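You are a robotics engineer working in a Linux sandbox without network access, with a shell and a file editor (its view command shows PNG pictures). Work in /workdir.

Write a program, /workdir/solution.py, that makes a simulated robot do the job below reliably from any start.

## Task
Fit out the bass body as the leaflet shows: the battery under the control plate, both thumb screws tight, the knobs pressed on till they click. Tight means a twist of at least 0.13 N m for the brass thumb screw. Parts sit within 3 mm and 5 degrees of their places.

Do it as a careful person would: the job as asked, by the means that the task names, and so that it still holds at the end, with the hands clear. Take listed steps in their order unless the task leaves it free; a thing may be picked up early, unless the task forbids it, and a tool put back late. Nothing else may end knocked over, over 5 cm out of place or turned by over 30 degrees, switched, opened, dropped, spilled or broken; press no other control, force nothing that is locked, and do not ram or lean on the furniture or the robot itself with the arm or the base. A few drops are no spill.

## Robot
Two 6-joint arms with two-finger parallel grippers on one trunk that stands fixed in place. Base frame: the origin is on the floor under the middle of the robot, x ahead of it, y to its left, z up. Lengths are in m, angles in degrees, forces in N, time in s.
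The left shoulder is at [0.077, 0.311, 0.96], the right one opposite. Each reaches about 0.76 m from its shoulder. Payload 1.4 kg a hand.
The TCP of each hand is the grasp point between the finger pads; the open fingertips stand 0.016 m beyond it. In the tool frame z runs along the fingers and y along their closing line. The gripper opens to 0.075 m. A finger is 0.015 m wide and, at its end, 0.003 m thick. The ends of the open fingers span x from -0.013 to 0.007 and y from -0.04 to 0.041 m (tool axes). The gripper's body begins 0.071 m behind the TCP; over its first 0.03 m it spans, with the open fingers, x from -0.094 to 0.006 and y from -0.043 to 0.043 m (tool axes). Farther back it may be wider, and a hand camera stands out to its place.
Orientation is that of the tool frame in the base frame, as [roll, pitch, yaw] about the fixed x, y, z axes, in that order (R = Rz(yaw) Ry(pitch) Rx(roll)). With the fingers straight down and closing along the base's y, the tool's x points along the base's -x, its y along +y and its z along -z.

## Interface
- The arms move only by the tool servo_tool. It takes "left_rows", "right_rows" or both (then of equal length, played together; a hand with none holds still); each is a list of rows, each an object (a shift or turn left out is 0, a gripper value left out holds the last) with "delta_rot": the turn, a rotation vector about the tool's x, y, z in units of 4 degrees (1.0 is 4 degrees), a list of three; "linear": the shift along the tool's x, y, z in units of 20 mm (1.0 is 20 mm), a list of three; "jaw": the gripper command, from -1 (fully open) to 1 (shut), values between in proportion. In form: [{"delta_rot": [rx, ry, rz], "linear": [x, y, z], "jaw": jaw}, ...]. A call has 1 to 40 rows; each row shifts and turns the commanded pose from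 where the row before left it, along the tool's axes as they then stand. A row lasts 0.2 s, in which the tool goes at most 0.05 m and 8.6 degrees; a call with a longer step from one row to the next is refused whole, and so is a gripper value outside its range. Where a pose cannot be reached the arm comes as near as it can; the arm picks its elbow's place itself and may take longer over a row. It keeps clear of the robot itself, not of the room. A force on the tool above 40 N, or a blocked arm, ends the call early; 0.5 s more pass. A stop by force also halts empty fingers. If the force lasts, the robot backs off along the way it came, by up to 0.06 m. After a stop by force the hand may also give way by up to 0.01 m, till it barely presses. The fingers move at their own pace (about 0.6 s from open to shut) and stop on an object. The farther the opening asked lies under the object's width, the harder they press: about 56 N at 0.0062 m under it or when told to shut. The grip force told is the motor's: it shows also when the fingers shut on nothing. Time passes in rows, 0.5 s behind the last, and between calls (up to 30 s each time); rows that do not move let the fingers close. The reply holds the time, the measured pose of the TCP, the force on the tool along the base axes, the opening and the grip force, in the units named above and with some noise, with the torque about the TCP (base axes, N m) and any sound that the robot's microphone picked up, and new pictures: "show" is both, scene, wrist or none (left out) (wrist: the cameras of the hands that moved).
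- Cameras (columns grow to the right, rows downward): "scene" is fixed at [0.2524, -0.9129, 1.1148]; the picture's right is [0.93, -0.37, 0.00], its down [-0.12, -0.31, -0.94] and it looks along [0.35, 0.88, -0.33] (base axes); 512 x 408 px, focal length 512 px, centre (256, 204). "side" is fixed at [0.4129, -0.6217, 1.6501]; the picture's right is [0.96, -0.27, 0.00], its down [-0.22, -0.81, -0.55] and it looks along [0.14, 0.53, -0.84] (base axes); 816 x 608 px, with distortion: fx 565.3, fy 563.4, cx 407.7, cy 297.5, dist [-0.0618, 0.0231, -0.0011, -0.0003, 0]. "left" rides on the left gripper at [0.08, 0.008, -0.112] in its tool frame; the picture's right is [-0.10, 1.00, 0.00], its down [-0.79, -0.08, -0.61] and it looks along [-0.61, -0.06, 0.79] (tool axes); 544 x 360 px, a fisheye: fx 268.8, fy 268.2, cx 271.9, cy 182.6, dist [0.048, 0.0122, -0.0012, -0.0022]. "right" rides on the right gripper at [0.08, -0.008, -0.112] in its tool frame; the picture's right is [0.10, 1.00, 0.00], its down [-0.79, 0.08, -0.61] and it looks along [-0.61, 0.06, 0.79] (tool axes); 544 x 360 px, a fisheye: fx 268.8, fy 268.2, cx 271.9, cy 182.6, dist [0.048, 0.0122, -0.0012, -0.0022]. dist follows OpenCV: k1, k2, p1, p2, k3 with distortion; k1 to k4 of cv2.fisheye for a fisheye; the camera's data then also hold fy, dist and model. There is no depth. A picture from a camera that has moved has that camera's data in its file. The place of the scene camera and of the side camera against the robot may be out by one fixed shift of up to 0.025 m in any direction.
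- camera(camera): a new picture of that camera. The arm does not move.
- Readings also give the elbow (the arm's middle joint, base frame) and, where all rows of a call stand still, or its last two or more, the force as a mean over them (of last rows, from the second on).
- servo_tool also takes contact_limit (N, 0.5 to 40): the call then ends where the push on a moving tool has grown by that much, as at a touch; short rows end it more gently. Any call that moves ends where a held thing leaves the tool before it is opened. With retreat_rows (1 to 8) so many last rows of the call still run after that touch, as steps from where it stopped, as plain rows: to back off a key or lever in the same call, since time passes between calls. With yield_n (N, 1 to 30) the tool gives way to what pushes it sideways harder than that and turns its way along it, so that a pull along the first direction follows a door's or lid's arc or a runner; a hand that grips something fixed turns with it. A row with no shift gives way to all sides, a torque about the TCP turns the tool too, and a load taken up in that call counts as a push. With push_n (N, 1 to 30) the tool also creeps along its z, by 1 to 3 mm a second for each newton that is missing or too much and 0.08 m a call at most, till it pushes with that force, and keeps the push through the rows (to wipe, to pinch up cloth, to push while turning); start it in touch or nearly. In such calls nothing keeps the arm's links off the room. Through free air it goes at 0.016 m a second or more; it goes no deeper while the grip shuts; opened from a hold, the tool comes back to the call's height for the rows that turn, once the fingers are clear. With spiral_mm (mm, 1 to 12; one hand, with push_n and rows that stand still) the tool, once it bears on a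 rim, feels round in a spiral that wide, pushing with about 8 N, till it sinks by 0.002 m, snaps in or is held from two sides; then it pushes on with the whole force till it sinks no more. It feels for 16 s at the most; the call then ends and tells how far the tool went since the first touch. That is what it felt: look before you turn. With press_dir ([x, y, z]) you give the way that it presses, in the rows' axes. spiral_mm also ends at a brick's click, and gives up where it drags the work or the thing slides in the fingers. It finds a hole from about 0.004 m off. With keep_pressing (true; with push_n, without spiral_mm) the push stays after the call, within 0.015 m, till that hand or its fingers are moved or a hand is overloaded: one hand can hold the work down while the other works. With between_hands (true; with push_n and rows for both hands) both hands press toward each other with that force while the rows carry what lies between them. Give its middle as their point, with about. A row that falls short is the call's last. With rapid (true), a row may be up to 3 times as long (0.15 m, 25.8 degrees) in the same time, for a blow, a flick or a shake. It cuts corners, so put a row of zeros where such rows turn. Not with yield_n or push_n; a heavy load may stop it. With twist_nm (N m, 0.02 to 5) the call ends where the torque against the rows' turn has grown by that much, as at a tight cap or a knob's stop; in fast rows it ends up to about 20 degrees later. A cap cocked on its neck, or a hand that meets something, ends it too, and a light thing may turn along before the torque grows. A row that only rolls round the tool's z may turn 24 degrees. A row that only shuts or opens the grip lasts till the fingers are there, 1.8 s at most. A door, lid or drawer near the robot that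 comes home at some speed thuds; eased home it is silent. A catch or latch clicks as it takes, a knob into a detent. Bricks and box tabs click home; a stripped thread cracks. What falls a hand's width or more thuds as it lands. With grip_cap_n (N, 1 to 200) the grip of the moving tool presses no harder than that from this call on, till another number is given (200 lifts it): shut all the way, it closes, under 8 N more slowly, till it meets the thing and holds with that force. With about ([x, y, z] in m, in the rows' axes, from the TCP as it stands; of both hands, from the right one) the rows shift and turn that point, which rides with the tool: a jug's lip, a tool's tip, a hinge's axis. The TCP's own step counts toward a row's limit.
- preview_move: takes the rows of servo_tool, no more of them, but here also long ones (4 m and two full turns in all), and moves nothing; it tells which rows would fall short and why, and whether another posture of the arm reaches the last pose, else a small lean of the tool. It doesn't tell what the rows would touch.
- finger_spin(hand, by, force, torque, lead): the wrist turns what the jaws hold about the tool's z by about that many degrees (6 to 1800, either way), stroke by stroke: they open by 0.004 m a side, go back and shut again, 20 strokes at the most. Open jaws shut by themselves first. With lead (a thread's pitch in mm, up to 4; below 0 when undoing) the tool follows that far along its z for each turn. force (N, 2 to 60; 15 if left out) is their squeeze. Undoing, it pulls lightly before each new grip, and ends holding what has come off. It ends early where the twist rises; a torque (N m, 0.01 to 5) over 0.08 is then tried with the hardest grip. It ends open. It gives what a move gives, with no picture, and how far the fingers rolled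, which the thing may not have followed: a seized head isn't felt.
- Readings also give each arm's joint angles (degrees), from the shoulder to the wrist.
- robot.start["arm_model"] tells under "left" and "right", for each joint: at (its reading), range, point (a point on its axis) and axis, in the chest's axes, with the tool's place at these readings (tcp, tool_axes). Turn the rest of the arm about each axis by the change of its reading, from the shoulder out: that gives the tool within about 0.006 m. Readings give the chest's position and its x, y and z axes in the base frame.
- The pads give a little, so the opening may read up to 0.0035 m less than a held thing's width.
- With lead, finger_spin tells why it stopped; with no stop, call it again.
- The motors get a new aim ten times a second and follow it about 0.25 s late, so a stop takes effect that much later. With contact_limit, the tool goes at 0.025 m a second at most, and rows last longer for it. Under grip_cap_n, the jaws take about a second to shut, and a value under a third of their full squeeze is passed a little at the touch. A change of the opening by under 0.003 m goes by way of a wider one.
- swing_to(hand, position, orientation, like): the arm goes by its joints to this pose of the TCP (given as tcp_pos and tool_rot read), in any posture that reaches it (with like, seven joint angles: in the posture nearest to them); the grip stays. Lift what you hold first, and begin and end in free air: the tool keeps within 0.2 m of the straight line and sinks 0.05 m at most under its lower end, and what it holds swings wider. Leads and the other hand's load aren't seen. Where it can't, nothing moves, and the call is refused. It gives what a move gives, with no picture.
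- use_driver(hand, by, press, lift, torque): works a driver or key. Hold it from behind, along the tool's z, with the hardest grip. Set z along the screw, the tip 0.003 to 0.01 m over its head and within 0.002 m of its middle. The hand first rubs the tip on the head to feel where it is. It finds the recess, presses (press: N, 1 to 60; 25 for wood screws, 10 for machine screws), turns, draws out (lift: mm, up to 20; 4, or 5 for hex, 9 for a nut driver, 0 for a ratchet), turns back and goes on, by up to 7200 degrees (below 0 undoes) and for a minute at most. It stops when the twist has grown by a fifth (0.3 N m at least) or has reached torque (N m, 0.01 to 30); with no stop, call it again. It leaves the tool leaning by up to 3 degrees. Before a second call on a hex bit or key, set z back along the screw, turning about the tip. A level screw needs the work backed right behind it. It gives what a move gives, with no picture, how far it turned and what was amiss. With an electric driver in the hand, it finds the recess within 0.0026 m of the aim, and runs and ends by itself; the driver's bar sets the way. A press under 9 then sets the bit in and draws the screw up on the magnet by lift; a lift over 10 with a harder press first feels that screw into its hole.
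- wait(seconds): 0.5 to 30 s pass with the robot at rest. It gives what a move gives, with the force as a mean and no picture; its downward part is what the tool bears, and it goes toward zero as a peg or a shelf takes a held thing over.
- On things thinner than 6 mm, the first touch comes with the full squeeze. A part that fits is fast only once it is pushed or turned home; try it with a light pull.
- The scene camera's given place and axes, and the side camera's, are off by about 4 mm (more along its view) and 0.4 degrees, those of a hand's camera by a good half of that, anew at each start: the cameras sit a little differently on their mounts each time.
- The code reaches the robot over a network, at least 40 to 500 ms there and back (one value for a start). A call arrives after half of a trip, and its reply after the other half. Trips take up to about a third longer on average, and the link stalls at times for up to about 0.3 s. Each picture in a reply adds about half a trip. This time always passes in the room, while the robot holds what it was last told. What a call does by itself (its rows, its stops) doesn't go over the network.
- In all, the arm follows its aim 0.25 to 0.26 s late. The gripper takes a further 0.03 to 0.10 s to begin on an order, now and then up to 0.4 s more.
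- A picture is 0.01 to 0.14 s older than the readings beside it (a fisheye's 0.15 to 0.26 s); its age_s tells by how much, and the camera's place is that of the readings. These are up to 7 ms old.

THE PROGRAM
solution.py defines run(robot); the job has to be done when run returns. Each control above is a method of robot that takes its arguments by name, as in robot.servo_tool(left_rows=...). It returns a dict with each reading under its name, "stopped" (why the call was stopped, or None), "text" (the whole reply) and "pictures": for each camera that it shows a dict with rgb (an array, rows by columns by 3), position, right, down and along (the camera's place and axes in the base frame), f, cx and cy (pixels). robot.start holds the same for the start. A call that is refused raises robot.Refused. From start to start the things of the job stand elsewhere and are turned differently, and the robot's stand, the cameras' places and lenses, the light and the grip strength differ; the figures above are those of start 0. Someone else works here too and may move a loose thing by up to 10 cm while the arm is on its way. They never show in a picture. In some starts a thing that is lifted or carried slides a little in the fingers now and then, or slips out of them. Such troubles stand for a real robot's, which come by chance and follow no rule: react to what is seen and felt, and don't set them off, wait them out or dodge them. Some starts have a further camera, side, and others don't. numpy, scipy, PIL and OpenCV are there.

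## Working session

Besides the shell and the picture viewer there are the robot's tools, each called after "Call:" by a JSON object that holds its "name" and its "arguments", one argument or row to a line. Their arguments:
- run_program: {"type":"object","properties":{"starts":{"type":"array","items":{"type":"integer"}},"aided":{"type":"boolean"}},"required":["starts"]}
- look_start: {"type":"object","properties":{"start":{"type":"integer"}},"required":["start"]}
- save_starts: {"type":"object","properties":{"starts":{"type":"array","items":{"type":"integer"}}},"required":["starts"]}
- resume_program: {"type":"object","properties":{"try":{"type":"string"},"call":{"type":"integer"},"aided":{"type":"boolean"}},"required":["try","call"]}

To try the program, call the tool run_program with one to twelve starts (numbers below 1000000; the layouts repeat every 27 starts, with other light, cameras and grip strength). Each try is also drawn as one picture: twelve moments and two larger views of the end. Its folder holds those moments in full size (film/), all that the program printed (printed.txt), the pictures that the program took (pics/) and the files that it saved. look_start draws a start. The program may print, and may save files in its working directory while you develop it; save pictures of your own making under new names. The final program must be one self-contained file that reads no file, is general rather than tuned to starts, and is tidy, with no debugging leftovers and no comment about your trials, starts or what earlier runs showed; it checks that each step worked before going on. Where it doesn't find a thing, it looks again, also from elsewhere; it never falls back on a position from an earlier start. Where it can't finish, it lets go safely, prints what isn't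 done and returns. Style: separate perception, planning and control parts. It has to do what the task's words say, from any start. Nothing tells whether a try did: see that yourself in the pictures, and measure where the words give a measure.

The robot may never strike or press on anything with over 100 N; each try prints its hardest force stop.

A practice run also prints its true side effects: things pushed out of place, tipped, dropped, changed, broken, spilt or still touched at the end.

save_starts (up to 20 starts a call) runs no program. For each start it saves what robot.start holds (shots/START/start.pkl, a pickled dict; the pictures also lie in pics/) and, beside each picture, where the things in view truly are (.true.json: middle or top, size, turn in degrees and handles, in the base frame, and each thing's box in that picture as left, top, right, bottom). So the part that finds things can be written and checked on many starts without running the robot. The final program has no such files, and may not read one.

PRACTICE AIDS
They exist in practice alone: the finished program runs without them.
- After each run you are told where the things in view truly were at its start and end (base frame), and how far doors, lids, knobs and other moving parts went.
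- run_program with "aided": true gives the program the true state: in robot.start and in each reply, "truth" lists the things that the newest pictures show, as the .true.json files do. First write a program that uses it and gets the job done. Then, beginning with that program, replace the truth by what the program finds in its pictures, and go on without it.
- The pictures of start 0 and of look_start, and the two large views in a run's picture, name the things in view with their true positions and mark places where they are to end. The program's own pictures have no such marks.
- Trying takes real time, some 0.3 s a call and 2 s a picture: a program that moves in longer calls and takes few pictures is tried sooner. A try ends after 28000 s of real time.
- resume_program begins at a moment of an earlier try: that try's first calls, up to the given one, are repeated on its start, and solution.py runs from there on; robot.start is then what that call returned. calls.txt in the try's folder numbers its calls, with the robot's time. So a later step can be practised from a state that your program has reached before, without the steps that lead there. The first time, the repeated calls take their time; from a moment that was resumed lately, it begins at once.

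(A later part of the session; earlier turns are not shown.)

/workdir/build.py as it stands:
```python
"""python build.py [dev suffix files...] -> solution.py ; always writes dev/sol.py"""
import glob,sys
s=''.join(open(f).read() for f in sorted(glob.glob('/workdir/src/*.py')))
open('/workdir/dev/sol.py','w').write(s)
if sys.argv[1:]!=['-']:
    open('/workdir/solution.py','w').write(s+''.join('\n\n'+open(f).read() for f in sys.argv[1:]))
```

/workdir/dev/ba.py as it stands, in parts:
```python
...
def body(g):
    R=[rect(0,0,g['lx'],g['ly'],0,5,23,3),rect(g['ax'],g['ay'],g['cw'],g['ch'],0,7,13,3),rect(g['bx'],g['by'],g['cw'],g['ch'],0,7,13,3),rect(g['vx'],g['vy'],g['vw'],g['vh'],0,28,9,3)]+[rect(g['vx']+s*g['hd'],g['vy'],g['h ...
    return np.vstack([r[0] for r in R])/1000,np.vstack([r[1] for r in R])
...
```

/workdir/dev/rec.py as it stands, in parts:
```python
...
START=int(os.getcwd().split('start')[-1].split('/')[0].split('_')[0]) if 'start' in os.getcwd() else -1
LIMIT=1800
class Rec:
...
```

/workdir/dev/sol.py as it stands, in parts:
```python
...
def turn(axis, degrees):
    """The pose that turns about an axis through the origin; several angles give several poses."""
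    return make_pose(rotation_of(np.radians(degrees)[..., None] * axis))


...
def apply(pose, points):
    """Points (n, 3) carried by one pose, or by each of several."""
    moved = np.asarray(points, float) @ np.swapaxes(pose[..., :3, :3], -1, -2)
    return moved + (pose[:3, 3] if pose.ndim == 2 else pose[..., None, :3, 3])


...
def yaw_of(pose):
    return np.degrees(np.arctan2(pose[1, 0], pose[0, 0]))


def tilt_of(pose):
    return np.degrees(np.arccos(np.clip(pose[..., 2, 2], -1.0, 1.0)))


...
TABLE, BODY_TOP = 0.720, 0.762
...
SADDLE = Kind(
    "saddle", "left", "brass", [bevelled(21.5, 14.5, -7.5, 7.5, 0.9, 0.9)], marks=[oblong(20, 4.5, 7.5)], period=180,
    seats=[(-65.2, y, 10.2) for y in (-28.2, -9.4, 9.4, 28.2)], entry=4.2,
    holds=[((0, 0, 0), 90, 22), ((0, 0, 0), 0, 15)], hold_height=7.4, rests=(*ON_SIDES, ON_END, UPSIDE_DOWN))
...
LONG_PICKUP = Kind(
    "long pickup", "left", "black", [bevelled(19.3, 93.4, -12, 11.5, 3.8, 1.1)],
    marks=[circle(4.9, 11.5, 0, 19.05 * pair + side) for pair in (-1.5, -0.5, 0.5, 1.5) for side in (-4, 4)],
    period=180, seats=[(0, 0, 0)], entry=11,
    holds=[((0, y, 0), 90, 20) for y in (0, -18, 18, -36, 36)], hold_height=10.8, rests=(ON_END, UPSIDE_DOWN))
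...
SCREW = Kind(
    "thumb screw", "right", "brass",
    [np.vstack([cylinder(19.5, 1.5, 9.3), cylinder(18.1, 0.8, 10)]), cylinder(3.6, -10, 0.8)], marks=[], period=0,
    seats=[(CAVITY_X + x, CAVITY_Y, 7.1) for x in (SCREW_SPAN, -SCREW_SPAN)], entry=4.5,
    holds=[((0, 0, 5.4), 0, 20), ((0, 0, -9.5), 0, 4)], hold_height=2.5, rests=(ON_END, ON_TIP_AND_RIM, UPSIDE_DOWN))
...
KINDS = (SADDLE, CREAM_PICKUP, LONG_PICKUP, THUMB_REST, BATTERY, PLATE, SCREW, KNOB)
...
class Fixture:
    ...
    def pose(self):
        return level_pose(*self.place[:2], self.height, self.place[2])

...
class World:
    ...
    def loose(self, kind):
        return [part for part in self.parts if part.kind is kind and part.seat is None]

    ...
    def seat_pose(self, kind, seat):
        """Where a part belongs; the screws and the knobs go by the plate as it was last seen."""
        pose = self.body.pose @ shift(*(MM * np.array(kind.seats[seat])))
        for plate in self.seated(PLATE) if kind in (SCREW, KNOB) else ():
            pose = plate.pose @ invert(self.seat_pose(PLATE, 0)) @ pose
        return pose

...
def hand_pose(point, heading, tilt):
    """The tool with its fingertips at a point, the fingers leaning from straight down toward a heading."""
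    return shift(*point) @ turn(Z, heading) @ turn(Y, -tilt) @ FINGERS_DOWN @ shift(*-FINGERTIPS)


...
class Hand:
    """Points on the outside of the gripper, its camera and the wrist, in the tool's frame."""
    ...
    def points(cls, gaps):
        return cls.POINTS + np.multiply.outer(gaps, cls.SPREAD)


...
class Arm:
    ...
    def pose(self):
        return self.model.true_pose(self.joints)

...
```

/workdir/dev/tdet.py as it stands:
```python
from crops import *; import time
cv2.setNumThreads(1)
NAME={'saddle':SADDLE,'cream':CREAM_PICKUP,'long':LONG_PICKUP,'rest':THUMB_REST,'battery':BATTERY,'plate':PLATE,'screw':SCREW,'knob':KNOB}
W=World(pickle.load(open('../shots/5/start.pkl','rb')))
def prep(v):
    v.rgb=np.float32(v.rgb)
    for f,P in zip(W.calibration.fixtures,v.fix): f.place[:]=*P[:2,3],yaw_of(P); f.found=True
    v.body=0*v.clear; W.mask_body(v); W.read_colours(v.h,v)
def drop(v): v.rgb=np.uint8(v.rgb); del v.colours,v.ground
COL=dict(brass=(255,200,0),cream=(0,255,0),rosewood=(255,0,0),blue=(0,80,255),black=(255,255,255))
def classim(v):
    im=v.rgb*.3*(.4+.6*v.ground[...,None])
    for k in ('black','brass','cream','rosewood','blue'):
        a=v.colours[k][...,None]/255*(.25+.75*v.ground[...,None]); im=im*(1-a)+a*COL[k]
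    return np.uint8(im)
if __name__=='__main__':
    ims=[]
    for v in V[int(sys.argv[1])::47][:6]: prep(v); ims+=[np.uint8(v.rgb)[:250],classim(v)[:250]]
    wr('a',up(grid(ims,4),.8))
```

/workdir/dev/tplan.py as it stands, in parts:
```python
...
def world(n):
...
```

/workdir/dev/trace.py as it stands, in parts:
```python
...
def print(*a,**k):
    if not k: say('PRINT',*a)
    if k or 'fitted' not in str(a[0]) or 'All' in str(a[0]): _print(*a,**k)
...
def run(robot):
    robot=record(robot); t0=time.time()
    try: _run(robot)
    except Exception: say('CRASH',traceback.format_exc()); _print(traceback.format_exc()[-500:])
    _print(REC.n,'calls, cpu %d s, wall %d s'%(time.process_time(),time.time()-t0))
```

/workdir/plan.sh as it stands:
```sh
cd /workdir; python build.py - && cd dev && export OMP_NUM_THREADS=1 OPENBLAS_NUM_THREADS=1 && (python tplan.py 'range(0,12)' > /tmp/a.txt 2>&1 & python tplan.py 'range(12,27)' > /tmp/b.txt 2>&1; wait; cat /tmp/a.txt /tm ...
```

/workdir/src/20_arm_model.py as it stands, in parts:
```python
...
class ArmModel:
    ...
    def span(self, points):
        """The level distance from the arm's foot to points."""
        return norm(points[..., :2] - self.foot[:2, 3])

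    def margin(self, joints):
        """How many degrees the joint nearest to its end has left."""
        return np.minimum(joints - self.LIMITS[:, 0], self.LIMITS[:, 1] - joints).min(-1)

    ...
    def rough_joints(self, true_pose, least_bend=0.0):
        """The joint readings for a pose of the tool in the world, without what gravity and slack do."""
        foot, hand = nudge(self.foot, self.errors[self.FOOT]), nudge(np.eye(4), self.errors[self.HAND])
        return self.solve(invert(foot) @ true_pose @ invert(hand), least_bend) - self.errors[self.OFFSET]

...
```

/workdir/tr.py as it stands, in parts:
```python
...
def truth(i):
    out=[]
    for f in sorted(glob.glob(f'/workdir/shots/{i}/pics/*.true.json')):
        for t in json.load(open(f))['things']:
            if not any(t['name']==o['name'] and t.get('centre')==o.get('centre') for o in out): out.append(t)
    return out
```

```bash
cd /workdir && (cd dev; python tdet2.py 2 > /tmp/det.txt 2>&1); cat /tmp/det.txt; ./plan.sh 'NO|pinch' ; cd dev; python - <<'E'
from tplan import *
for n in (4,31,58):
    W=world(n); print(n,W.body.place,[(k.name[:6],[int(1000*min(m.span(W.seat_pose(k,s)[:3,3]) for m in W.models.values())) for s in range(len(k.seats))]) for k in KINDS])
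for n,k in ((8,LONG_PICKUP),(18,SADDLE),(18,SCREW)):
    W=world(n); print(n,[(np.round(p.pose[:3,3],3).tolist(),int(yaw_of(p.pose))) for p in W.loose(k)])
print([(n,t['centre'][:2],t['yaw']) for n in range(27) for t in truth(n) if 'body' in t['name']])
E
```

```text
107 0.7499703135445853
saddle {'ok': (57, 0.9, 1.05, 1.14), 'wrong': (4, 0.78, 0.82, 0.86)}
cream pickup {'ok': (27, 1.02, 1.09, 1.16)}
long pickup {'ok': (6, 0.95, 1.05, 1.08), 'false': (1, 0.67, 0.67, 0.67)}
thumb rest {'ok': (4, 1.06, 1.09, 1.14)}
battery {'ok': (17, 0.99, 1.18, 1.29), 'miss': (2, 0.85, 0.87, 0.89)}
control plate {'ok': (8, 0.93, 1.03, 1.1), 'miss': (2, 1.08, 1.09, 1.1), 'false': (2, 0.68, 0.69, 0.71)}
thumb screw {'ok': (20, 0.69, 0.94, 1.02), 'wrong': (4, 0.86, 0.9, 0.92), 'miss': (2, 0.45, 0.56, 0.66), 'false': (2, 0.68, 0.69, 0.7)}
knob {'ok': (45, 0.82, 0.93, 0.97), 'miss': (1, 0.57, 0.57, 0.57)}
4 [  0.63  -0.07 177.  ] [('saddle', [682, 674, 667, 660]), ('cream ', [512, 519]), ('long p', [611]), ('thumb ', [521]), ('batter', [658]), ('contro', [658]), ('thumb ', [590, 726]), ('knob', [623, 658, 693])]
31 [  0.63  -0.07 177.  ] [('saddle', [682, 674, 667, 660]), ('cream ', [512, 519]), ('long p', [611]), ('thumb ', [521]), ('batter', [658]), ('contro', [658]), ('thumb ', [590, 726]), ('knob', [623, 658, 693])]
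58 [  0.63  -0.07 177.  ] [('saddle', [682, 674, 667, 660]), ('cream ', [512, 519]), ('long p', [611]), ('thumb ', [521]), ('batter', [658]), ('contro', [658]), ('thumb ', [590, 726]), ('knob', [623, 658, 693])]
8 [([0.777, 0.228, 0.732], 175)]
18 [([0.732, 0.287, 0.727], -71), ([0.361, 0.36, 0.727], 141), ([0.376, 0.192, 0.727], -24), ([0.778, 0.153, 0.727], -177)]
18 [([0.477, -0.472, 0.73], -125), ([0.783, -0.262, 0.73], 116)]
[(0, [0.603, 0.045], 0.0), (1, [0.509, -0.059], -1.0), (2, [0.453, -0.004], 0.0), (3, [0.456, 0.038], -1.0), (4, [0.507, -0.057], 177.0), (5, [0.503, -0.006], -3.0), (6, [0.559, 0.056], -1.0), (7, [0.603, -0.055], 0.0), (8, [0.603, -0.005], 0.0), (9, [0.511, -0.058], -3.0), (10, [0.512, -0.012], 0.0), (11, [0.553, -0.005], 0.0), (12, [0.51, 0.036], -2.0), (13, [0.562, 0.109], 1.0), (14, [0.553, -0.105], 0.0), (15, [0.553, -0.064], 0.0), (16, [0.513, 0.001], 0.0), (17, [0.508, 0.055], 1.0), (18, [0.605, -0.048], -2.0), (19, [0.502, -0.114], -1.0), (20, [0.456, 0.088], -2.0), (21, [0.469, 0.053], -1.0), (22, [0.605, -0.066], 0.0), (23, [0.557, -0.068], -1.0), (24, [0.517, 0.049], 0.0), (25, [0.55, 0.012], 0.0), (26, [0.56, -0.064], 2.0)]bash: ./plan.sh: Permission denied
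```

```bash
cd /workdir && bash plan.sh 'NO|pinch' | cut -c1-420; cd dev; python - <<'E'
from tplan import *
W=world(18); m=W.models['left']; rng=np.random.default_rng(0); n=400000
for slope in (5,15,25,35,45):
    h,t,r=rng.uniform((-50,30,-118),(50,80,118),(n,3)).T
    T=hand_pose((0,0,0),h,t)@turn(Z,r); T=T[np.abs(T[:,2,1])<np.sin(np.radians(slope))][:60000]
    low=apply(T,Hand.points(.03))[...,2].min(1); T[:,2,3]+=TABLE+.0015-low
    T[:,0,3]+=rng.uniform(.74,.82,len(T)); T[:,1,3]+=.3
    tip=apply(T,np.array([(0,0,.015)]))[:,0]; ok=(m.margin(m.rough_joints(T))>2)&(tip[:,2]<TABLE+.012)
    i=np.argmax(np.where(ok,m.span(tip),0)); print(slope,'tip r %.3f z %.1f tilt %d'%(m.span(tip[i]),(tip[i,2]-TABLE)*1e3,180-tilt_of(T[i])),m.rough_joints(T[i]).round(),'slope',np.degrees(np.arcsin(T[i,2,1])).round())
E
```

```text
0 6s long:NOGRASP r0.579,pinch r0.57 t29 j6:-33 m28 slope0 g53 > r0.37 t29 j6:-6 m45,l0 rest:r4,l0 battery:r5,r3 screw:r12,r0
4 3s saddle:l4,r1 saddle:NOSEAT saddle:NOSEAT saddle:NOSEAT long:NOSEAT battery:NOSEAT screw:NOSEAT knob:r4,l1
7 3s cream:l3,r1 long:NOGRASP r0.695,pinch r0.67 t52 j6:23 m14 slope4 g67 > r0.40 t52 j6:84 m33,l0
8 24s long:NOGRASP r0.721,pinch NONE,l8,r0 battery:r5,r3 screw:r4,r0
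13 3s long:NOGRASP r0.549,pinch r0.55 t32 j6:-62 m16 slope2 g39 > r0.41 t32 j6:-28 m56,l0 rest:r3,l0
14 3s cream:l5,r2 long:NOGRASP r0.662,pinch r0.64 t52 j6:28 m28 slope0 g39 > r0.39 t52 j6:86 m31,l0
15 2s long:NOGRASP r0.689,pinch r0.66 t48 j6:-15 m21 slope0 g46 > r0.37 t48 j6:-58 m43,l0 battery:r6 screw:l11,r0
18 3s saddle:NOGRASP r0.733,pinch NONE,l5 saddle:NOGRASP r0.672,pinch r0.66 t53 j6:8 m28 slope-1 g39 > r0.37 t53 j6:-48 m37,l3 long:NOGRASP r0.597,pinch r0.59 t38 j6:-53 m18 slope-3 g53 > r0.38 t38 j6:-32 m41,l0 screw:NOGRASP r0.724,pinch r0.71 t61 j6:-41 m15 slope-35 g32 > r0.38 t61 j6:31 m26,r0
20 3s saddle:l6,l2 knob:NOGRASP r0.155,pinch r0.17 t-39 j6:12 m37 slope0 g39 > r0.41 t-39 j6:88 m29,l0
22 4s saddle:NOGRASP r0.688,pinch r0.67 t52 j6:-11 m18 slope0 g46 > r0.37 t52 j6:95 m22,l1 saddle:l5,r2 cream:l3,r1 rest:r8
5 tip r 0.713 z 11.2 tilt 55 [-1. 87. 17. 19. -4. -2.] slope 0.0
15 tip r 0.711 z 11.4 tilt 54 [-1. 86. 18. 19. -1. 11.] slope 9.0
25 tip r 0.714 z 11.6 tilt 54 [  1.  87.  18.  19.  -4. -26.] slope -19.0
35 tip r 0.711 z 10.7 tilt 54 [ 1. 86. 19. 19.  9. 23.] slope 14.0
45 tip r 0.713 z 11.2 tilt 54 [-1. 87. 16. 21.  2. 23.] slope 17.0
```

```bash
cd /workdir
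sed -i 's/LIMIT=1800/LIMIT=3500/' dev/rec.py && sed -i 's/format_exc()\[-500:\]/format_exc()[-120:]/' dev/trace.py && python build.py dev/rec.py dev/trace.py; (sleep 600; top -b -n 2 | tail -n +8 | head -30 > /tmp/top.txt; free -m >> /tmp/top.txt) > /dev/null 2>&1 &
```

```text
(no output)
```

Call:
{"name": "run_program", "arguments": {
  "starts": [0,1,3,6,7,9,13,14,15,20],
  "aided": true
}}

```text
start 0: the program ran to its end; ended at 2124 s after 1208 calls; force stops 1, the hardest at 40 N; side effects: plate screw is still touched; picture: runs/015_start0/film.png
truly, at the start (base frame, m): sunburst bass body middle [0.603, 0.045, 0.749], turned 0.0 degrees; long black pickup middle [0.639, 0.312, 0.737], turned -1.0 degrees; short cream pickup middle [0.505, 0.364, 0.737], turned 141.0 degrees; short cream pickup middle [0.362, 0.333, 0.732], turned -152.0 degrees; brass saddle middle [0.369, 0.455, 0.727], turned 95.0 degrees; brass saddle middle [0.551, 0.486, 0.728], turned -134.0 degrees; brass saddle middle [0.482, 0.273, 0.732], turned 81.0 degrees; brass saddle middle [0.723, 0.317, 0.727], turned 153.0 degrees; rosewood thumb rest middle [0.403, -0.41, 0.728], turned 74.0 degrees; blue block battery middle [0.558, -0.255, 0.733], turned 96.0 degrees; control plate middle [0.663, -0.247, 0.742], turned -90.0 degrees; brass thumb screw middle [0.453, -0.137, 0.73], turned -180.0 degrees; brass thumb screw middle [0.762, -0.271, 0.73], turned -43.0 degrees; black control knob middle [0.34, -0.201, 0.729], turned 42.0 degrees; black control knob middle [0.603, -0.252, 0.734], turned -154.0 degrees; black control knob middle [0.454, -0.414, 0.729], turned -4.0 degrees
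truly, at the end (base frame, m): sunburst bass body middle [0.602, 0.045, 0.749], turned 0.0 degrees; long black pickup middle [0.484, 0.051, 0.762], turned -1.0 degrees; short cream pickup middle [0.609, 0.029, 0.762], turned 180.0 degrees; short cream pickup middle [0.576, 0.071, 0.762], turned 180.0 degrees; brass saddle middle [0.418, 0.08, 0.772], turned 0.0 degrees; brass saddle middle [0.419, 0.042, 0.772], turned 180.0 degrees; brass saddle middle [0.418, 0.061, 0.774], turned 1.0 degrees; brass saddle middle [0.418, 0.023, 0.772], turned 180.0 degrees; rosewood thumb rest middle [0.547, 0.135, 0.77], turned 0.0 degrees; blue block battery middle [0.46, -0.032, 0.736], turned 0.0 degrees; control plate middle [0.46, -0.032, 0.765], turned 0.0 degrees; brass thumb screw middle [0.535, -0.034, 0.766], turned 4.0 degrees; brass thumb screw middle [0.536, -0.035, 0.786], turned -34.0 degrees; black control knob middle [0.34, -0.201, 0.729], turned 42.0 degrees; black control knob middle [0.607, -0.253, 0.734], turned -154.0 degrees; black control knob middle [0.454, -0.414, 0.729], turned -4.0 degrees
saddle: it doesn't go into its seat
long pickup: the fingers didn't shut on it
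long pickup: the fingers didn't shut on it
long pickup: stopped in row 8 (left hand): the force on the tool passed its limit at 40 N (the readings are from after the stop); the commanded pose is now the measured one
battery: it doesn't go into its seat
thumb screw: stopped in row 14 (right hand): the held thing left the tool; the commanded pose is now the measured one
                                                      ^^^^^^^^^^^^^^^^^^^^^^^^^^^^^^^^^^^^
RuntimeError: dev time limit

1208 calls, cpu 92 s, wall 3501 s

start 1: the program ran to its end; ended at 1931 s after 1018 calls; force stops 0; side effects: plate screw is still touched; picture: runs/015_start1/film.png
truly, at the start (base frame, m): sunburst bass body middle [0.509, -0.059, 0.749], turned -1.0 degrees; long black pickup middle [0.402, 0.401, 0.732], turned -133.0 degrees; short cream pickup middle [0.705, 0.238, 0.732], turned 58.0 degrees; short cream pickup middle [0.63, 0.21, 0.732], turned -169.0 degrees; brass saddle middle [0.488, 0.258, 0.732], turned 39.0 degrees; brass saddle middle [0.502, 0.213, 0.732], turned 11.0 degrees; brass saddle middle [0.507, 0.133, 0.727], turned -18.0 degrees; brass saddle middle [0.254, 0.302, 0.727], turned 85.0 degrees; rosewood thumb rest middle [0.46, -0.299, 0.733], turned -59.0 degrees; blue block battery middle [0.315, -0.515, 0.728], turned 37.0 degrees; control plate middle [0.641, -0.354, 0.735], turned -107.0 degrees; brass thumb screw middle [0.3, -0.323, 0.735], turned 114.0 degrees; brass thumb screw middle [0.343, -0.48, 0.73], turned -50.0 degrees; black control knob middle [0.382, -0.503, 0.729], turned 25.0 degrees; black control knob middle [0.447, -0.391, 0.734], turned -128.0 degrees; black control knob middle [0.344, -0.333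, 0.734], turned 127.0 degrees
truly, at the end (base frame, m): sunburst bass body middle [0.508, -0.059, 0.749], turned -1.0 degrees; long black pickup middle [0.39, -0.053, 0.762], turned 179.0 degrees; short cream pickup middle [0.515, -0.077, 0.762], turned -1.0 degrees; short cream pickup middle [0.483, -0.034, 0.762], turned 179.0 degrees; brass saddle middle [0.324, -0.043, 0.772], turned 1.0 degrees; brass saddle middle [0.324, -0.062, 0.772], turned 0.0 degrees; brass saddle middle [0.324, -0.081, 0.772], turned 179.0 degrees; brass saddle middle [0.325, -0.024, 0.772], turned -1.0 degrees; rosewood thumb rest middle [0.453, 0.031, 0.77], turned 0.0 degrees; blue block battery middle [0.365, -0.136, 0.736], turned -1.0 degrees; control plate middle [0.367, -0.136, 0.765], turned 179.0 degrees; brass thumb screw middle [0.443, -0.137, 0.786], turned 21.0 degrees; brass thumb screw middle [0.44, -0.138, 0.766], turned 34.0 degrees; black control knob middle [0.386, -0.506, 0.729], turned 24.0 degrees; black control knob middle [0.445, -0.391, 0.734], turned -128.0 degrees; black control knob middle [0.343, -0.333, 0.734], turned 127.0 degrees
control plate: the fingers didn't shut on it
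control plate: it isn't where it was seen
control plate: it doesn't go into its seat
thumb screw: the fingers didn't shut on it
thumb screw: the fingers didn't shut on it
thumb screw: the fingers didn't shut on it
thumb screw: stopped in row 16 (right hand): the held thing left the tool; the commanded pose is now the measured one
thumb screw: it isn't where it was seen
thumb screw: it doesn't go into its seat
                                                      ^^^^^^^^^^^^^^^^^^^^^^^^^^^^^^^^^^^^
RuntimeError: dev time limit

1018 calls, cpu 180 s, wall 3500 s

start 3: the program ran to its end; ended at 2101 s after 1070 calls; force stops 1, the hardest at 40 N; side effects: none; picture: runs/015_start3/film.png
truly, at the start (base frame, m): sunburst bass body middle [0.456, 0.038, 0.749], turned -1.0 degrees; long black pickup middle [0.503, 0.329, 0.737], turned 0.0 degrees; short cream pickup middle [0.407, 0.47, 0.732], turned -11.0 degrees; short cream pickup middle [0.203, 0.278, 0.732], turned -149.0 degrees; brass saddle middle [0.213, 0.371, 0.727], turned 84.0 degrees; brass saddle middle [0.549, 0.343, 0.727], turned -168.0 degrees; brass saddle middle [0.588, 0.382, 0.727], turned -61.0 degrees; brass saddle middle [0.218, 0.428, 0.727], turned -19.0 degrees; rosewood thumb rest middle [0.252, -0.368, 0.728], turned 176.0 degrees; blue block battery middle [0.405, -0.224, 0.733], turned 140.0 degrees; control plate middle [0.513, -0.247, 0.742], turned -90.0 degrees; brass thumb screw middle [0.59, -0.277, 0.73], turned 87.0 degrees; brass thumb screw middle [0.564, -0.205, 0.73], turned -67.0 degrees; black control knob middle [0.206, -0.253, 0.729], turned -93.0 degrees; black control knob middle [0.371, -0.166, 0.734], turned -163.0 degrees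; black control knob middle [0.326, -0.216, 0.734], turned 28.0 degrees
truly, at the end (base frame, m): sunburst bass body middle [0.456, 0.038, 0.749], turned -1.0 degrees; long black pickup middle [0.338, 0.043, 0.762], turned 180.0 degrees; short cream pickup middle [0.462, 0.021, 0.762], turned 179.0 degrees; short cream pickup middle [0.171, 0.284, 0.732], turned -147.0 degrees; brass saddle middle [0.272, 0.072, 0.772], turned -1.0 degrees; brass saddle middle [0.272, 0.034, 0.772], turned 179.0 degrees; brass saddle middle [0.271, 0.015, 0.772], turned 180.0 degrees; brass saddle middle [0.272, 0.053, 0.772], turned -1.0 degrees; rosewood thumb rest middle [0.401, 0.128, 0.77], turned -1.0 degrees; control plate middle [0.313, -0.041, 0.765], turned 0.0 degrees; brass thumb screw middle [0.388, -0.042, 0.766], turned 64.0 degrees; brass thumb screw middle [0.24, -0.04, 0.766], turned -60.0 degrees; black control knob middle [0.206, -0.253, 0.729], turned -93.0 degrees; black control knob middle [0.351, -0.041, 0.776], turned 135.0 degrees; black control knob middle [0.313, -0.041, 0.776], turned 60.0 degrees; control parts tray middle [0.398, -0.247, 0.728], turned -90.0 degrees
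saddle: the fingers didn't get down beside it
cream pickup: the fingers didn't shut on it
cream pickup: the arm fell short of a pose
cream pickup: the fingers didn't shut on it
cream pickup: it isn't where it was seen
cream pickup: no grasp brings it to its seat
cream pickup: no grasp brings it to its seat
cream pickup: no grasp brings it to its seat
cream pickup: no grasp brings it to its seat
cream pickup: no grasp brings it to its seat
thumb screw: stopped in row 5 (right hand): the force on the tool passed its limit at 40 N (the readings are from after the stop); the commanded pose is now the measured one
                                                      ^^^^^^^^^^^^^^^^^^^^^^^^^^^^^^^^^^^^
RuntimeError: dev time limit

1070 calls, cpu 75 s, wall 3502 s

start 6: the program ran to its end; ended at 2315 s after 1000 calls; force stops 0; side effects: none; picture: runs/015_start6/film.png
truly, at the start (base frame, m): sunburst bass body middle [0.559, 0.056, 0.749], turned -1.0 degrees; long black pickup middle [0.659, 0.304, 0.732], turned -31.0 degrees; short cream pickup middle [0.587, 0.499, 0.732], turned 102.0 degrees; short cream pickup middle [0.446, 0.382, 0.737], turned 58.0 degrees; brass saddle middle [0.379, 0.343, 0.732], turned 66.0 degrees; brass saddle middle [0.302, 0.289, 0.727], turned -142.0 degrees; brass saddle middle [0.452, 0.303, 0.732], turned -162.0 degrees; brass saddle middle [0.46, 0.263, 0.732], turned 99.0 degrees; rosewood thumb rest middle [0.376, -0.22, 0.733], turned -84.0 degrees; blue block battery middle [0.59, -0.394, 0.728], turned 122.0 degrees; control plate middle [0.613, -0.247, 0.742], turned -90.0 degrees; brass thumb screw middle [0.533, -0.361, 0.73], turned 48.0 degrees; brass thumb screw middle [0.544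, -0.114, 0.73], turned 109.0 degrees; black control knob middle [0.691, -0.325, 0.729], turned -159.0 degrees; black control knob middle [0.44, -0.375, 0.729], turned -8.0 degrees; black control knob middle [0.312, -0.249, 0.729], turned -141.0 degrees
truly, at the end (base frame, m): sunburst bass body middle [0.559, 0.056, 0.749], turned -1.0 degrees; long black pickup middle [0.441, 0.062, 0.762], turned 179.0 degrees; short cream pickup middle [0.565, 0.039, 0.762], turned -1.0 degrees; short cream pickup middle [0.533, 0.081, 0.762], turned -1.0 degrees; brass saddle middle [0.375, 0.073, 0.772], turned -1.0 degrees; brass saddle middle [0.376, 0.092, 0.772], turned 179.0 degrees; brass saddle middle [0.375, 0.054, 0.772], turned 179.0 degrees; brass saddle middle [0.375, 0.035, 0.772], turned 179.0 degrees; rosewood thumb rest middle [0.505, 0.146, 0.77], turned -1.0 degrees; blue block battery middle [0.416, -0.022, 0.736], turned -1.0 degrees; control plate middle [0.416, -0.02, 0.765], turned 179.0 degrees; brass thumb screw middle [0.342, -0.02, 0.766], turned 45.0 degrees; brass thumb screw middle [0.49, -0.022, 0.766], turned -27.0 degrees; black control knob middle [0.691, -0.325, 0.729], turned -159.0 degrees; black control knob middle [0.44, -0.375, 0.729], turned -8.0 degrees; black control knob middle [0.312, -0.249, 0.729], turned -141.0 degrees
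control plate: stopped in row 11 (right hand): the held thing left the tool; the commanded pose is now the measured one
control plate: the fingers didn't shut on it
control plate: the fingers didn't shut on it
thumb screw: the fingers didn't shut on it
thumb screw: the fingers didn't shut on it
thumb screw: the fingers didn't shut on it
thumb screw: stopped in row 22 (right hand): the held thing left the tool; the commanded pose is now the measured one
thumb screw: it isn't where it was seen
                                                      ^^^^^^^^^^^^^^^^^^^^^^^^^^^^^^^^^^^^
RuntimeError: dev time limit

1000 calls, cpu 172 s, wall 3500 s

start 7: the program ran to its end; ended at 1967 s after 1137 calls; force stops 0; side effects: none; picture: runs/015_start7/film.png
truly, at the start (base frame, m): sunburst bass body middle [0.603, -0.055, 0.749], turned 0.0 degrees; long black pickup middle [0.745, 0.182, 0.732], turned -173.0 degrees; short cream pickup middle [0.525, 0.226, 0.737], turned -78.0 degrees; short cream pickup middle [0.475, 0.286, 0.737], turned -112.0 degrees; brass saddle middle [0.37, 0.167, 0.727], turned -62.0 degrees; brass saddle middle [0.501, 0.395, 0.728], turned -49.0 degrees; brass saddle middle [0.362, 0.24, 0.727], turned -120.0 degrees; brass saddle middle [0.403, 0.347, 0.727], turned 160.0 degrees; rosewood thumb rest middle [0.538, -0.503, 0.728], turned -18.0 degrees; blue block battery middle [0.519, -0.294, 0.733], turned 160.0 degrees; control plate middle [0.663, -0.347, 0.742], turned -90.0 degrees; brass thumb screw middle [0.345, -0.313, 0.73], turned 49.0 degrees; brass thumb screw middle [0.398, -0.421, 0.735], turned 97.0 degrees; black control knob middle [0.742, -0.335, 0.729], turned 102.0 degrees; black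 control knob middle [0.591, -0.366, 0.734], turned 155.0 degrees; black control knob middle [0.448, -0.299, 0.734], turned 116.0 degrees
truly, at the end (base frame, m): sunburst bass body middle [0.603, -0.055, 0.749], turned 0.0 degrees; long black pickup middle [0.485, -0.05, 0.762], turned -180.0 degrees; short cream pickup middle [0.61, -0.072, 0.762], turned 0.0 degrees; short cream pickup middle [0.577, -0.03, 0.762], turned -179.0 degrees; brass saddle middle [0.419, -0.041, 0.772], turned 180.0 degrees; brass saddle middle [0.419, -0.079, 0.772], turned 180.0 degrees; brass saddle middle [0.419, -0.022, 0.772], turned -179.0 degrees; brass saddle middle [0.419, -0.06, 0.772], turned 0.0 degrees; rosewood thumb rest middle [0.548, 0.035, 0.77], turned 0.0 degrees; blue block battery middle [0.462, -0.134, 0.736], turned -1.0 degrees; control plate middle [0.462, -0.133, 0.765], turned 0.0 degrees; brass thumb screw middle [0.536, -0.134, 0.767], turned -161.0 degrees; brass thumb screw middle [0.559, -0.119, 0.769], turned -30.0 degrees; black control knob middle [0.742, -0.335, 0.729], turned 102.0 degrees; black control knob middle [0.591, -0.366, 0.734], turned 155.0 degrees; black control knob middle [0.448, -0.299, 0.734], turned 116.0 degrees
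long pickup: the fingers didn't shut on it
control plate: it doesn't go into its seat
thumb screw: it doesn't come tight
thumb screw: it isn't where it was seen
                                                      ^^^^^^^^^^^^^^^^^^^^^^^^^^^^^^^^^^^^
RuntimeError: dev time limit

1137 calls, cpu 57 s, wall 3502 s

start 9: the program ran to its end; ended at 1917 s after 1143 calls; force stops 0; side effects: plate screw is still touched; picture: runs/015_start9/film.png
truly, at the start (base frame, m): sunburst bass body middle [0.511, -0.058, 0.749], turned -3.0 degrees; long black pickup middle [0.51, 0.195, 0.737], turned 0.0 degrees; short cream pickup middle [0.66, 0.222, 0.732], turned -111.0 degrees; short cream pickup middle [0.255, 0.241, 0.732], turned 44.0 degrees; brass saddle middle [0.42, 0.249, 0.732], turned -3.0 degrees; brass saddle middle [0.3, 0.327, 0.727], turned 104.0 degrees; brass saddle middle [0.24, 0.166, 0.727], turned -86.0 degrees; brass saddle middle [0.363, 0.367, 0.727], turned 9.0 degrees; rosewood thumb rest middle [0.628, -0.336, 0.728], turned 62.0 degrees; blue block battery middle [0.483, -0.302, 0.733], turned -90.0 degrees; control plate middle [0.563, -0.347, 0.742], turned -90.0 degrees; brass thumb screw middle [0.238, -0.302, 0.73], turned -101.0 degrees; brass thumb screw middle [0.302, -0.465, 0.73], turned -165.0 degrees; black control knob middle [0.274, -0.259, 0.729], turned 91.0 degrees; black control knob middle [0.464, -0.42, 0.734], turned 66.0 degrees; black control knob middle [0.372, -0.507, 0.729], turned 82.0 degrees
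truly, at the end (base frame, m): sunburst bass body middle [0.511, -0.058, 0.749], turned -3.0 degrees; long black pickup middle [0.394, -0.048, 0.762], turned -3.0 degrees; short cream pickup middle [0.517, -0.074, 0.762], turned 177.0 degrees; short cream pickup middle [0.487, -0.032, 0.762], turned -3.0 degrees; brass saddle middle [0.326, -0.073, 0.772], turned 177.0 degrees; brass saddle middle [0.328, -0.035, 0.772], turned -5.0 degrees; brass saddle middle [0.329, -0.016, 0.772], turned -3.0 degrees; brass saddle middle [0.327, -0.054, 0.772], turned 177.0 degrees; rosewood thumb rest middle [0.46, 0.035, 0.77], turned -3.0 degrees; blue block battery middle [0.367, -0.132, 0.736], turned -3.0 degrees; control plate middle [0.367, -0.13, 0.765], turned 178.0 degrees; brass thumb screw middle [0.438, -0.134, 0.789], turned -44.0 degrees; brass thumb screw middle [0.44, -0.134, 0.766], turned -79.0 degrees; black control knob middle [0.274, -0.259, 0.729], turned 91.0 degrees; black control knob middle [0.464, -0.42, 0.734], turned 66.0 degrees; black control knob middle [0.372, -0.507, 0.729], turned 82.0 degrees
thumb screw: stopped in row 20 (right hand): the held thing left the tool; the commanded pose is now the measured one
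thumb screw: it isn't where it was seen
thumb screw: it doesn't go into its seat
thumb screw: it doesn't go into its seat
thumb screw: it doesn't go into its seat
                                                      ^^^^^^^^^^^^^^^^^^^^^^^^^^^^^^^^^^^^
RuntimeError: dev time limit

1143 calls, cpu 57 s, wall 3501 s

start 13: the program ran to its end; ended at 1771 s after 953 calls; force stops 0; side effects: none; picture: runs/015_start13/film.png
truly, at the start (base frame, m): sunburst bass body middle [0.562, 0.109, 0.749], turned 1.0 degrees; long black pickup middle [0.603, 0.379, 0.737], turned 0.0 degrees; short cream pickup middle [0.3, 0.324, 0.732], turned 13.0 degrees; short cream pickup middle [0.681, 0.408, 0.732], turned -14.0 degrees; brass saddle middle [0.287, 0.485, 0.727], turned 91.0 degrees; brass saddle middle [0.511, 0.483, 0.727], turned -32.0 degrees; brass saddle middle [0.471, 0.511, 0.727], turned -174.0 degrees; brass saddle middle [0.523, 0.522, 0.727], turned 13.0 degrees; rosewood thumb rest middle [0.69, -0.27, 0.728], turned -117.0 degrees; blue block battery middle [0.408, -0.173, 0.733], turned 50.0 degrees; control plate middle [0.613, -0.197, 0.742], turned -90.0 degrees; brass thumb screw middle [0.509, -0.332, 0.73], turned -23.0 degrees; brass thumb screw middle [0.494, -0.25, 0.735], turned -36.0 degrees; black control knob middle [0.337, -0.363, 0.729], turned -41.0 degrees; black control knob middle [0.458, -0.354, 0.729], turned -19.0 degrees; black control knob middle [0.481, -0.146, 0.734], turned 153.0 degrees
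truly, at the end (base frame, m): sunburst bass body middle [0.562, 0.11, 0.749], turned 1.0 degrees; long black pickup middle [0.444, 0.111, 0.762], turned -179.0 degrees; short cream pickup middle [0.535, 0.134, 0.762], turned -179.0 degrees; short cream pickup middle [0.569, 0.093, 0.762], turned 1.0 degrees; brass saddle middle [0.378, 0.139, 0.772], turned 1.0 degrees; brass saddle middle [0.378, 0.101, 0.772], turned -179.0 degrees; brass saddle middle [0.378, 0.12, 0.772], turned 1.0 degrees; brass saddle middle [0.379, 0.082, 0.772], turned 1.0 degrees; rosewood thumb rest middle [0.505, 0.197, 0.77], turned 1.0 degrees; blue block battery middle [0.423, 0.026, 0.736], turned 1.0 degrees; control plate middle [0.422, 0.027, 0.765], turned 0.0 degrees; brass thumb screw middle [0.496, 0.029, 0.766], turned -120.0 degrees; brass thumb screw middle [0.348, 0.026, 0.766], turned -94.0 degrees; black control knob middle [0.384, 0.027, 0.776], turned -37.0 degrees; black control knob middle [0.422, 0.027, 0.776], turned 80.0 degrees; black control knob middle [0.46, 0.028, 0.776], turned -64.0 degrees
All parts are fitted.
953 calls, cpu 49 s, wall 2789 s

start 14: the program ran to its end; ended at 2224 s after 1324 calls; force stops 1, the hardest at 40 N; side effects: none; picture: runs/015_start14/film.png
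truly, at the start (base frame, m): sunburst bass body middle [0.553, -0.105, 0.749], turned 0.0 degrees; long black pickup middle [0.7, 0.13, 0.732], turned 22.0 degrees; short cream pickup middle [0.304, 0.158, 0.732], turned -77.0 degrees; short cream pickup middle [0.588, 0.145, 0.737], turned 144.0 degrees; brass saddle middle [0.297, 0.094, 0.727], turned 162.0 degrees; brass saddle middle [0.501, 0.165, 0.732], turned -37.0 degrees; brass saddle middle [0.485, 0.321, 0.727], turned -154.0 degrees; brass saddle middle [0.298, 0.215, 0.727], turned -22.0 degrees; rosewood thumb rest middle [0.67, -0.479, 0.728], turned -77.0 degrees; blue block battery middle [0.523, -0.461, 0.733], turned 177.0 degrees; control plate middle [0.53, -0.351, 0.741], turned 29.0 degrees; brass thumb screw middle [0.298, -0.416, 0.73], turned 179.0 degrees; brass thumb screw middle [0.334, -0.295, 0.73], turned 126.0 degrees; black control knob middle [0.474, -0.471, 0.734], turned 92.0 degrees; black control knob middle [0.374, -0.365, 0.734], turned -118.0 degrees; black control knob middle [0.366, -0.53, 0.729], turned 68.0 degrees
truly, at the end (base frame, m): sunburst bass body middle [0.553, -0.104, 0.749], turned 0.0 degrees; long black pickup middle [0.435, -0.1, 0.762], turned 180.0 degrees; short cream pickup middle [0.527, -0.08, 0.762], turned 180.0 degrees; short cream pickup middle [0.56, -0.121, 0.762], turned -180.0 degrees; brass saddle middle [0.369, -0.091, 0.772], turned -180.0 degrees; brass saddle middle [0.369, -0.129, 0.772], turned 180.0 degrees; brass saddle middle [0.369, -0.11, 0.772], turned -180.0 degrees; brass saddle middle [0.369, -0.072, 0.772], turned 0.0 degrees; rosewood thumb rest middle [0.498, -0.016, 0.77], turned 0.0 degrees; blue block battery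 middle [0.412, -0.183, 0.736], turned 0.0 degrees; control plate middle [0.413, -0.183, 0.765], turned 0.0 degrees; brass thumb screw middle [0.31, 0.084, 0.73], turned 15.0 degrees; brass thumb screw middle [0.299, -0.481, 0.727], turned -134.0 degrees; black control knob middle [0.465, -0.48, 0.734], turned 92.0 degrees; black control knob middle [0.365, -0.373, 0.734], turned -118.0 degrees; black control knob middle [0.366, -0.53, 0.729], turned 68.0 degrees
long pickup: stopped in row 8 (left hand): the force on the tool passed its limit at 40 N (the readings are from after the stop); the commanded pose is now the measured one
battery: it doesn't go into its seat
battery: it doesn't go into its seat
thumb screw: it isn't where it was seen
thumb screw: it doesn't go into its seat
thumb screw: it doesn't go into its seat
thumb screw: it doesn't go into its seat
                                                      ^^^^^^^^^^^^^^^^^^^^^^^^^^^^^^^^^^^^
RuntimeError: dev time limit

1324 calls, cpu 103 s, wall 3507 s

start 15: the program ran to its end; ended at 1954 s after 1179 calls; force stops 0; side effects: plate screw is still touched; picture: runs/015_start15/film.png
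truly, at the start (base frame, m): sunburst bass body middle [0.553, -0.064, 0.749], turned 0.0 degrees; long black pickup middle [0.737, 0.171, 0.732], turned -56.0 degrees; short cream pickup middle [0.301, 0.21, 0.732], turned -98.0 degrees; short cream pickup middle [0.554, 0.186, 0.737], turned 149.0 degrees; brass saddle middle [0.67, 0.272, 0.727], turned 110.0 degrees; brass saddle middle [0.495, 0.383, 0.727], turned -15.0 degrees; brass saddle middle [0.453, 0.359, 0.727], turned 92.0 degrees; brass saddle middle [0.499, 0.188, 0.732], turned 42.0 degrees; rosewood thumb rest middle [0.497, -0.396, 0.733], turned 98.0 degrees; blue block battery middle [0.548, -0.408, 0.733], turned 103.0 degrees; control plate middle [0.613, -0.347, 0.742], turned -90.0 degrees; brass thumb screw middle [0.687, -0.365, 0.73], turned -137.0 degrees; brass thumb screw middle [0.328, -0.28, 0.73], turned 89.0 degrees; black control knob middle [0.719, -0.268, 0.729], turned 4.0 degrees; black control knob middle [0.675, -0.48, 0.729], turned 4.0 degrees; black control knob middle [0.553, -0.278, 0.734], turned 68.0 degrees
truly, at the end (base frame, m): sunburst bass body middle [0.554, -0.064, 0.749], turned 0.0 degrees; long black pickup middle [0.436, -0.06, 0.762], turned 180.0 degrees; short cream pickup middle [0.528, -0.039, 0.762], turned 180.0 degrees; short cream pickup middle [0.56, -0.082, 0.762], turned 180.0 degrees; brass saddle middle [0.37, -0.088, 0.772], turned 0.0 degrees; brass saddle middle [0.37, -0.05, 0.772], turned 179.0 degrees; brass saddle middle [0.37, -0.031, 0.772], turned -1.0 degrees; brass saddle middle [0.37, -0.069, 0.772], turned 0.0 degrees; rosewood thumb rest middle [0.498, 0.025, 0.77], turned -180.0 degrees; blue block battery middle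 [0.413, -0.144, 0.736], turned 0.0 degrees; control plate middle [0.413, -0.143, 0.765], turned 0.0 degrees; brass thumb screw middle [0.486, -0.144, 0.766], turned -112.0 degrees; brass thumb screw middle [0.489, -0.145, 0.786], turned -17.0 degrees; black control knob middle [0.719, -0.268, 0.729], turned 4.0 degrees; black control knob middle [0.675, -0.48, 0.729], turned 4.0 degrees; black control knob middle [0.553, -0.278, 0.734], turned 68.0 degrees
saddle: it doesn't go into its seat
thumb screw: stopped in row 15 (right hand): the held thing left the tool; the commanded pose is now the measured one
thumb screw: it doesn't go into its seat
                                                      ^^^^^^^^^^^^^^^^^^^^^^^^^^^^^^^^^^^^
RuntimeError: dev time limit

1179 calls, cpu 77 s, wall 3500 s

start 20: the program ran to its end; ended at 1992 s after 944 calls; force stops 0; side effects: none; picture: runs/015_start20/film.png
truly, at the start (base frame, m): sunburst bass body middle [0.456, 0.088, 0.749], turned -2.0 degrees; long black pickup middle [0.41, 0.412, 0.737], turned 5.0 degrees; short cream pickup middle [0.304, 0.359, 0.737], turned -60.0 degrees; short cream pickup middle [0.664, 0.34, 0.732], turned -47.0 degrees; brass saddle middle [0.46, 0.362, 0.732], turned -123.0 degrees; brass saddle middle [0.206, 0.377, 0.727], turned 7.0 degrees; brass saddle middle [0.505, 0.449, 0.732], turned -91.0 degrees; brass saddle middle [0.269, 0.496, 0.727], turned -135.0 degrees; rosewood thumb rest middle [0.6, -0.108, 0.728], turned 4.0 degrees; blue block battery middle [0.496, -0.35, 0.728], turned -179.0 degrees; control plate middle [0.578, -0.244, 0.735], turned 85.0 degrees; brass thumb screw middle [0.409, -0.15, 0.735], turned 149.0 degrees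; brass thumb screw middle [0.283, -0.344, 0.73], turned 38.0 degrees; black control knob middle [0.423, -0.363, 0.729], turned -41.0 degrees; black control knob middle [0.185, -0.208, 0.729], turned 151.0 degrees; black control knob middle [0.356, -0.134, 0.734], turned 127.0 degrees
truly, at the end (base frame, m): sunburst bass body middle [0.456, 0.088, 0.749], turned -2.0 degrees; long black pickup middle [0.338, 0.096, 0.762], turned 178.0 degrees; short cream pickup middle [0.462, 0.071, 0.762], turned 178.0 degrees; short cream pickup middle [0.431, 0.114, 0.762], turned -2.0 degrees; brass saddle middle [0.272, 0.089, 0.772], turned 178.0 degrees; brass saddle middle [0.274, 0.128, 0.772], turned 178.0 degrees; brass saddle middle [0.271, 0.069, 0.775], turned 178.0 degrees; brass saddle middle [0.273, 0.108, 0.772], turned -2.0 degrees; rosewood thumb rest middle [0.403, 0.18, 0.77], turned -2.0 degrees; blue block battery middle [0.313, 0.015, 0.736], turned -2.0 degrees; control plate middle [0.312, 0.014, 0.765], turned 178.0 degrees; brass thumb screw middle [0.238, 0.016, 0.766], turned 28.0 degrees; brass thumb screw middle [0.386, 0.011, 0.766], turned 25.0 degrees; black control knob middle [0.35, 0.012, 0.776], turned 18.0 degrees; black control knob middle [0.169, -0.207, 0.729], turned 71.0 degrees; black control knob middle [0.312, 0.014, 0.776], turned 164.0 degrees
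cream pickup: it isn't where it was seen
battery: it is no longer where it was
battery: it isn't where it was seen
control plate: stopped in row 9 (right hand): the held thing left the tool; the commanded pose is now the measured one
knob: the fingers didn't shut on it
knob: no grasp brings it to its seat
knob: it isn't where it was seen
knob: it isn't where it was seen
knob: it isn't where it was seen
knob: it isn't where it was seen
knob: it isn't where it was seen
knob: it isn't where it was seen
knob: it isn't where it was seen
NOT DONE: 1 x knob
944 calls, cpu 66 s, wall 3039 s
```

```bash
cd /workdir
cat /tmp/top.txt | head -12 | cut -c1-90; tail -3 /tmp/top.txt; rm -rf runs/01[45]_*/pics
for s in 0 9 15 7 13; do echo "-- $s"; N=90000 ./tt 015 $s 'stroke|PRINT thumb s' | sed -E 's/^([0-9]+) stroke ([0-9]+) \[[^]]*\] z([^ ]*) gap[^ ]* ([^ ]*) ([0-9]*).*/\2:\4@\5/' | cut -c1-50 | head -48 | tr '\n' ' '; echo; done
```

```text
 5066 agent     20   0  450280 149592  57552 R  98.9   3.7   0:22.11 python3.13
 4229 root      20   0       0      0      0 I   4.9   0.0   0:11.80 kdamond.0
 5058 agent     20   0  429124 128248  57440 S   4.9   3.1   0:17.11 python3.13
    1 root      10 -10   78900  24376  10044 S   0.0   0.6   2:04.31 process_a+
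    2 root      20   0       0      0      0 S   0.0   0.0   0:00.00 kthreadd
    3 root      20   0       0      0      0 S   0.0   0.0   0:00.00 pool_work+
    4 root       0 -20       0      0      0 I   0.0   0.0   0:00.00 kworker/R+
    5 root       0 -20       0      0      0 I   0.0   0.0   0:00.00 kworker/R+
    6 root       0 -20       0      0      0 I   0.0   0.0   0:00.00 kworker/R+
    7 root       0 -20       0      0      0 I   0.0   0.0   0:00.00 kworker/R+
    8 root       0 -20       0      0      0 I   0.0   0.0   0:00.00 kworker/R+
   10 root       0 -20       0      0      0 I   0.0   0.0   0:00.00 kworker/0+
               total        used        free      shared  buff/cache   available
Mem:            3984        1300        2354          13         561        2684
Swap:              0           0           0
-- 0
21:0.08@14 21:0.06@13 21:0.04@12 21:0.1@12 21:0.01@13 21:0.03@13 21:0.03@13 21:0.03@10 21:0.09@12 21:0.08@13 21:0.04@13 21:0.05@13 21:0.09@13 21:0.11@33 21:-0.01@33 21:0.33@33 21:0.05@33 21:0.09@33 21:0.26@33 1148 PRINT thumb screw: stopped in row 14 (right h 
-- 9
31:0.04@13 31:0.06@13 31:0.07@12 31:0.07@13 31:0.07@12 31:0.08@12 31:0.07@12 31:0.1@12 31:0.09@12 31:0.02@31 31:0.24@31 539 PRINT thumb screw: stopped in row 20 (right ha 543 PRINT thumb screw: it isn't where it was seen 725 PRINT thumb screw: it doesn't go into its seat 922 PRINT thumb screw: it doesn't go into its seat 1113 PRINT thumb screw: it doesn't go into its sea 
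-- 15
31:0.02@12 31:0.06@15 31:0.1@14 31:0.09@12 31:0.08@15 31:0.08@14 31:0.1@12 31:0.05@14 31:0.04@14 31:0.0@30 31:0.29@31 31:0.22@30 821 PRINT thumb screw: stopped in row 15 (right ha 1026 PRINT thumb screw: it doesn't go into its sea 
-- 7
31:0.04@12 31:0.03@10 31:0.04@14 31:0.05@13 31:0.0@13 31:0.04@12 31:0.06@12 31:0.05@9 31:0.02@13 31:0.01@31 31:0.09@31 31:0.06@32 31:0.02@31 31:0.03@32 31:0.07@31 31:0.09@31 31:0.06@31 31:0.03@32 966 PRINT thumb screw: it doesn't come tight 972 PRINT thumb screw: it isn't where it was seen 31:0.03@13 31:0.0@13 31:0.05@12 31:0.12@12 31:0.13@12 31:0.08@12 31:0.06@13 31:0.05@13  self.grip_head(stroke[0], self.LIGHT_GRIP if turn 
-- 13
20:0.03@12 20:0.09@12 20:0.09@13 20:0.08@16 20:0.09@13 20:0.02@13 20:0.13@13 20:0.07@13 20:0.06@13 20:0.06@12 20:0.09@12 20:0.07@13 20:0.07@13 20:0.05@34 20:0.06@34 20:0.11@34 20:0.35@34 20:0.32@34 680 PRINT thumb screw: fitted 31:0.08@13 31:0.03@14 31:0.05@14 31:0.03@12 31:0.09@14 31:0.06@13 31:0.04@16 31:0.09@10 31:0.06@13 31:-0.02@32 31:0.25@33 31:0.23@33 837 PRINT thumb screw: fitted 
```

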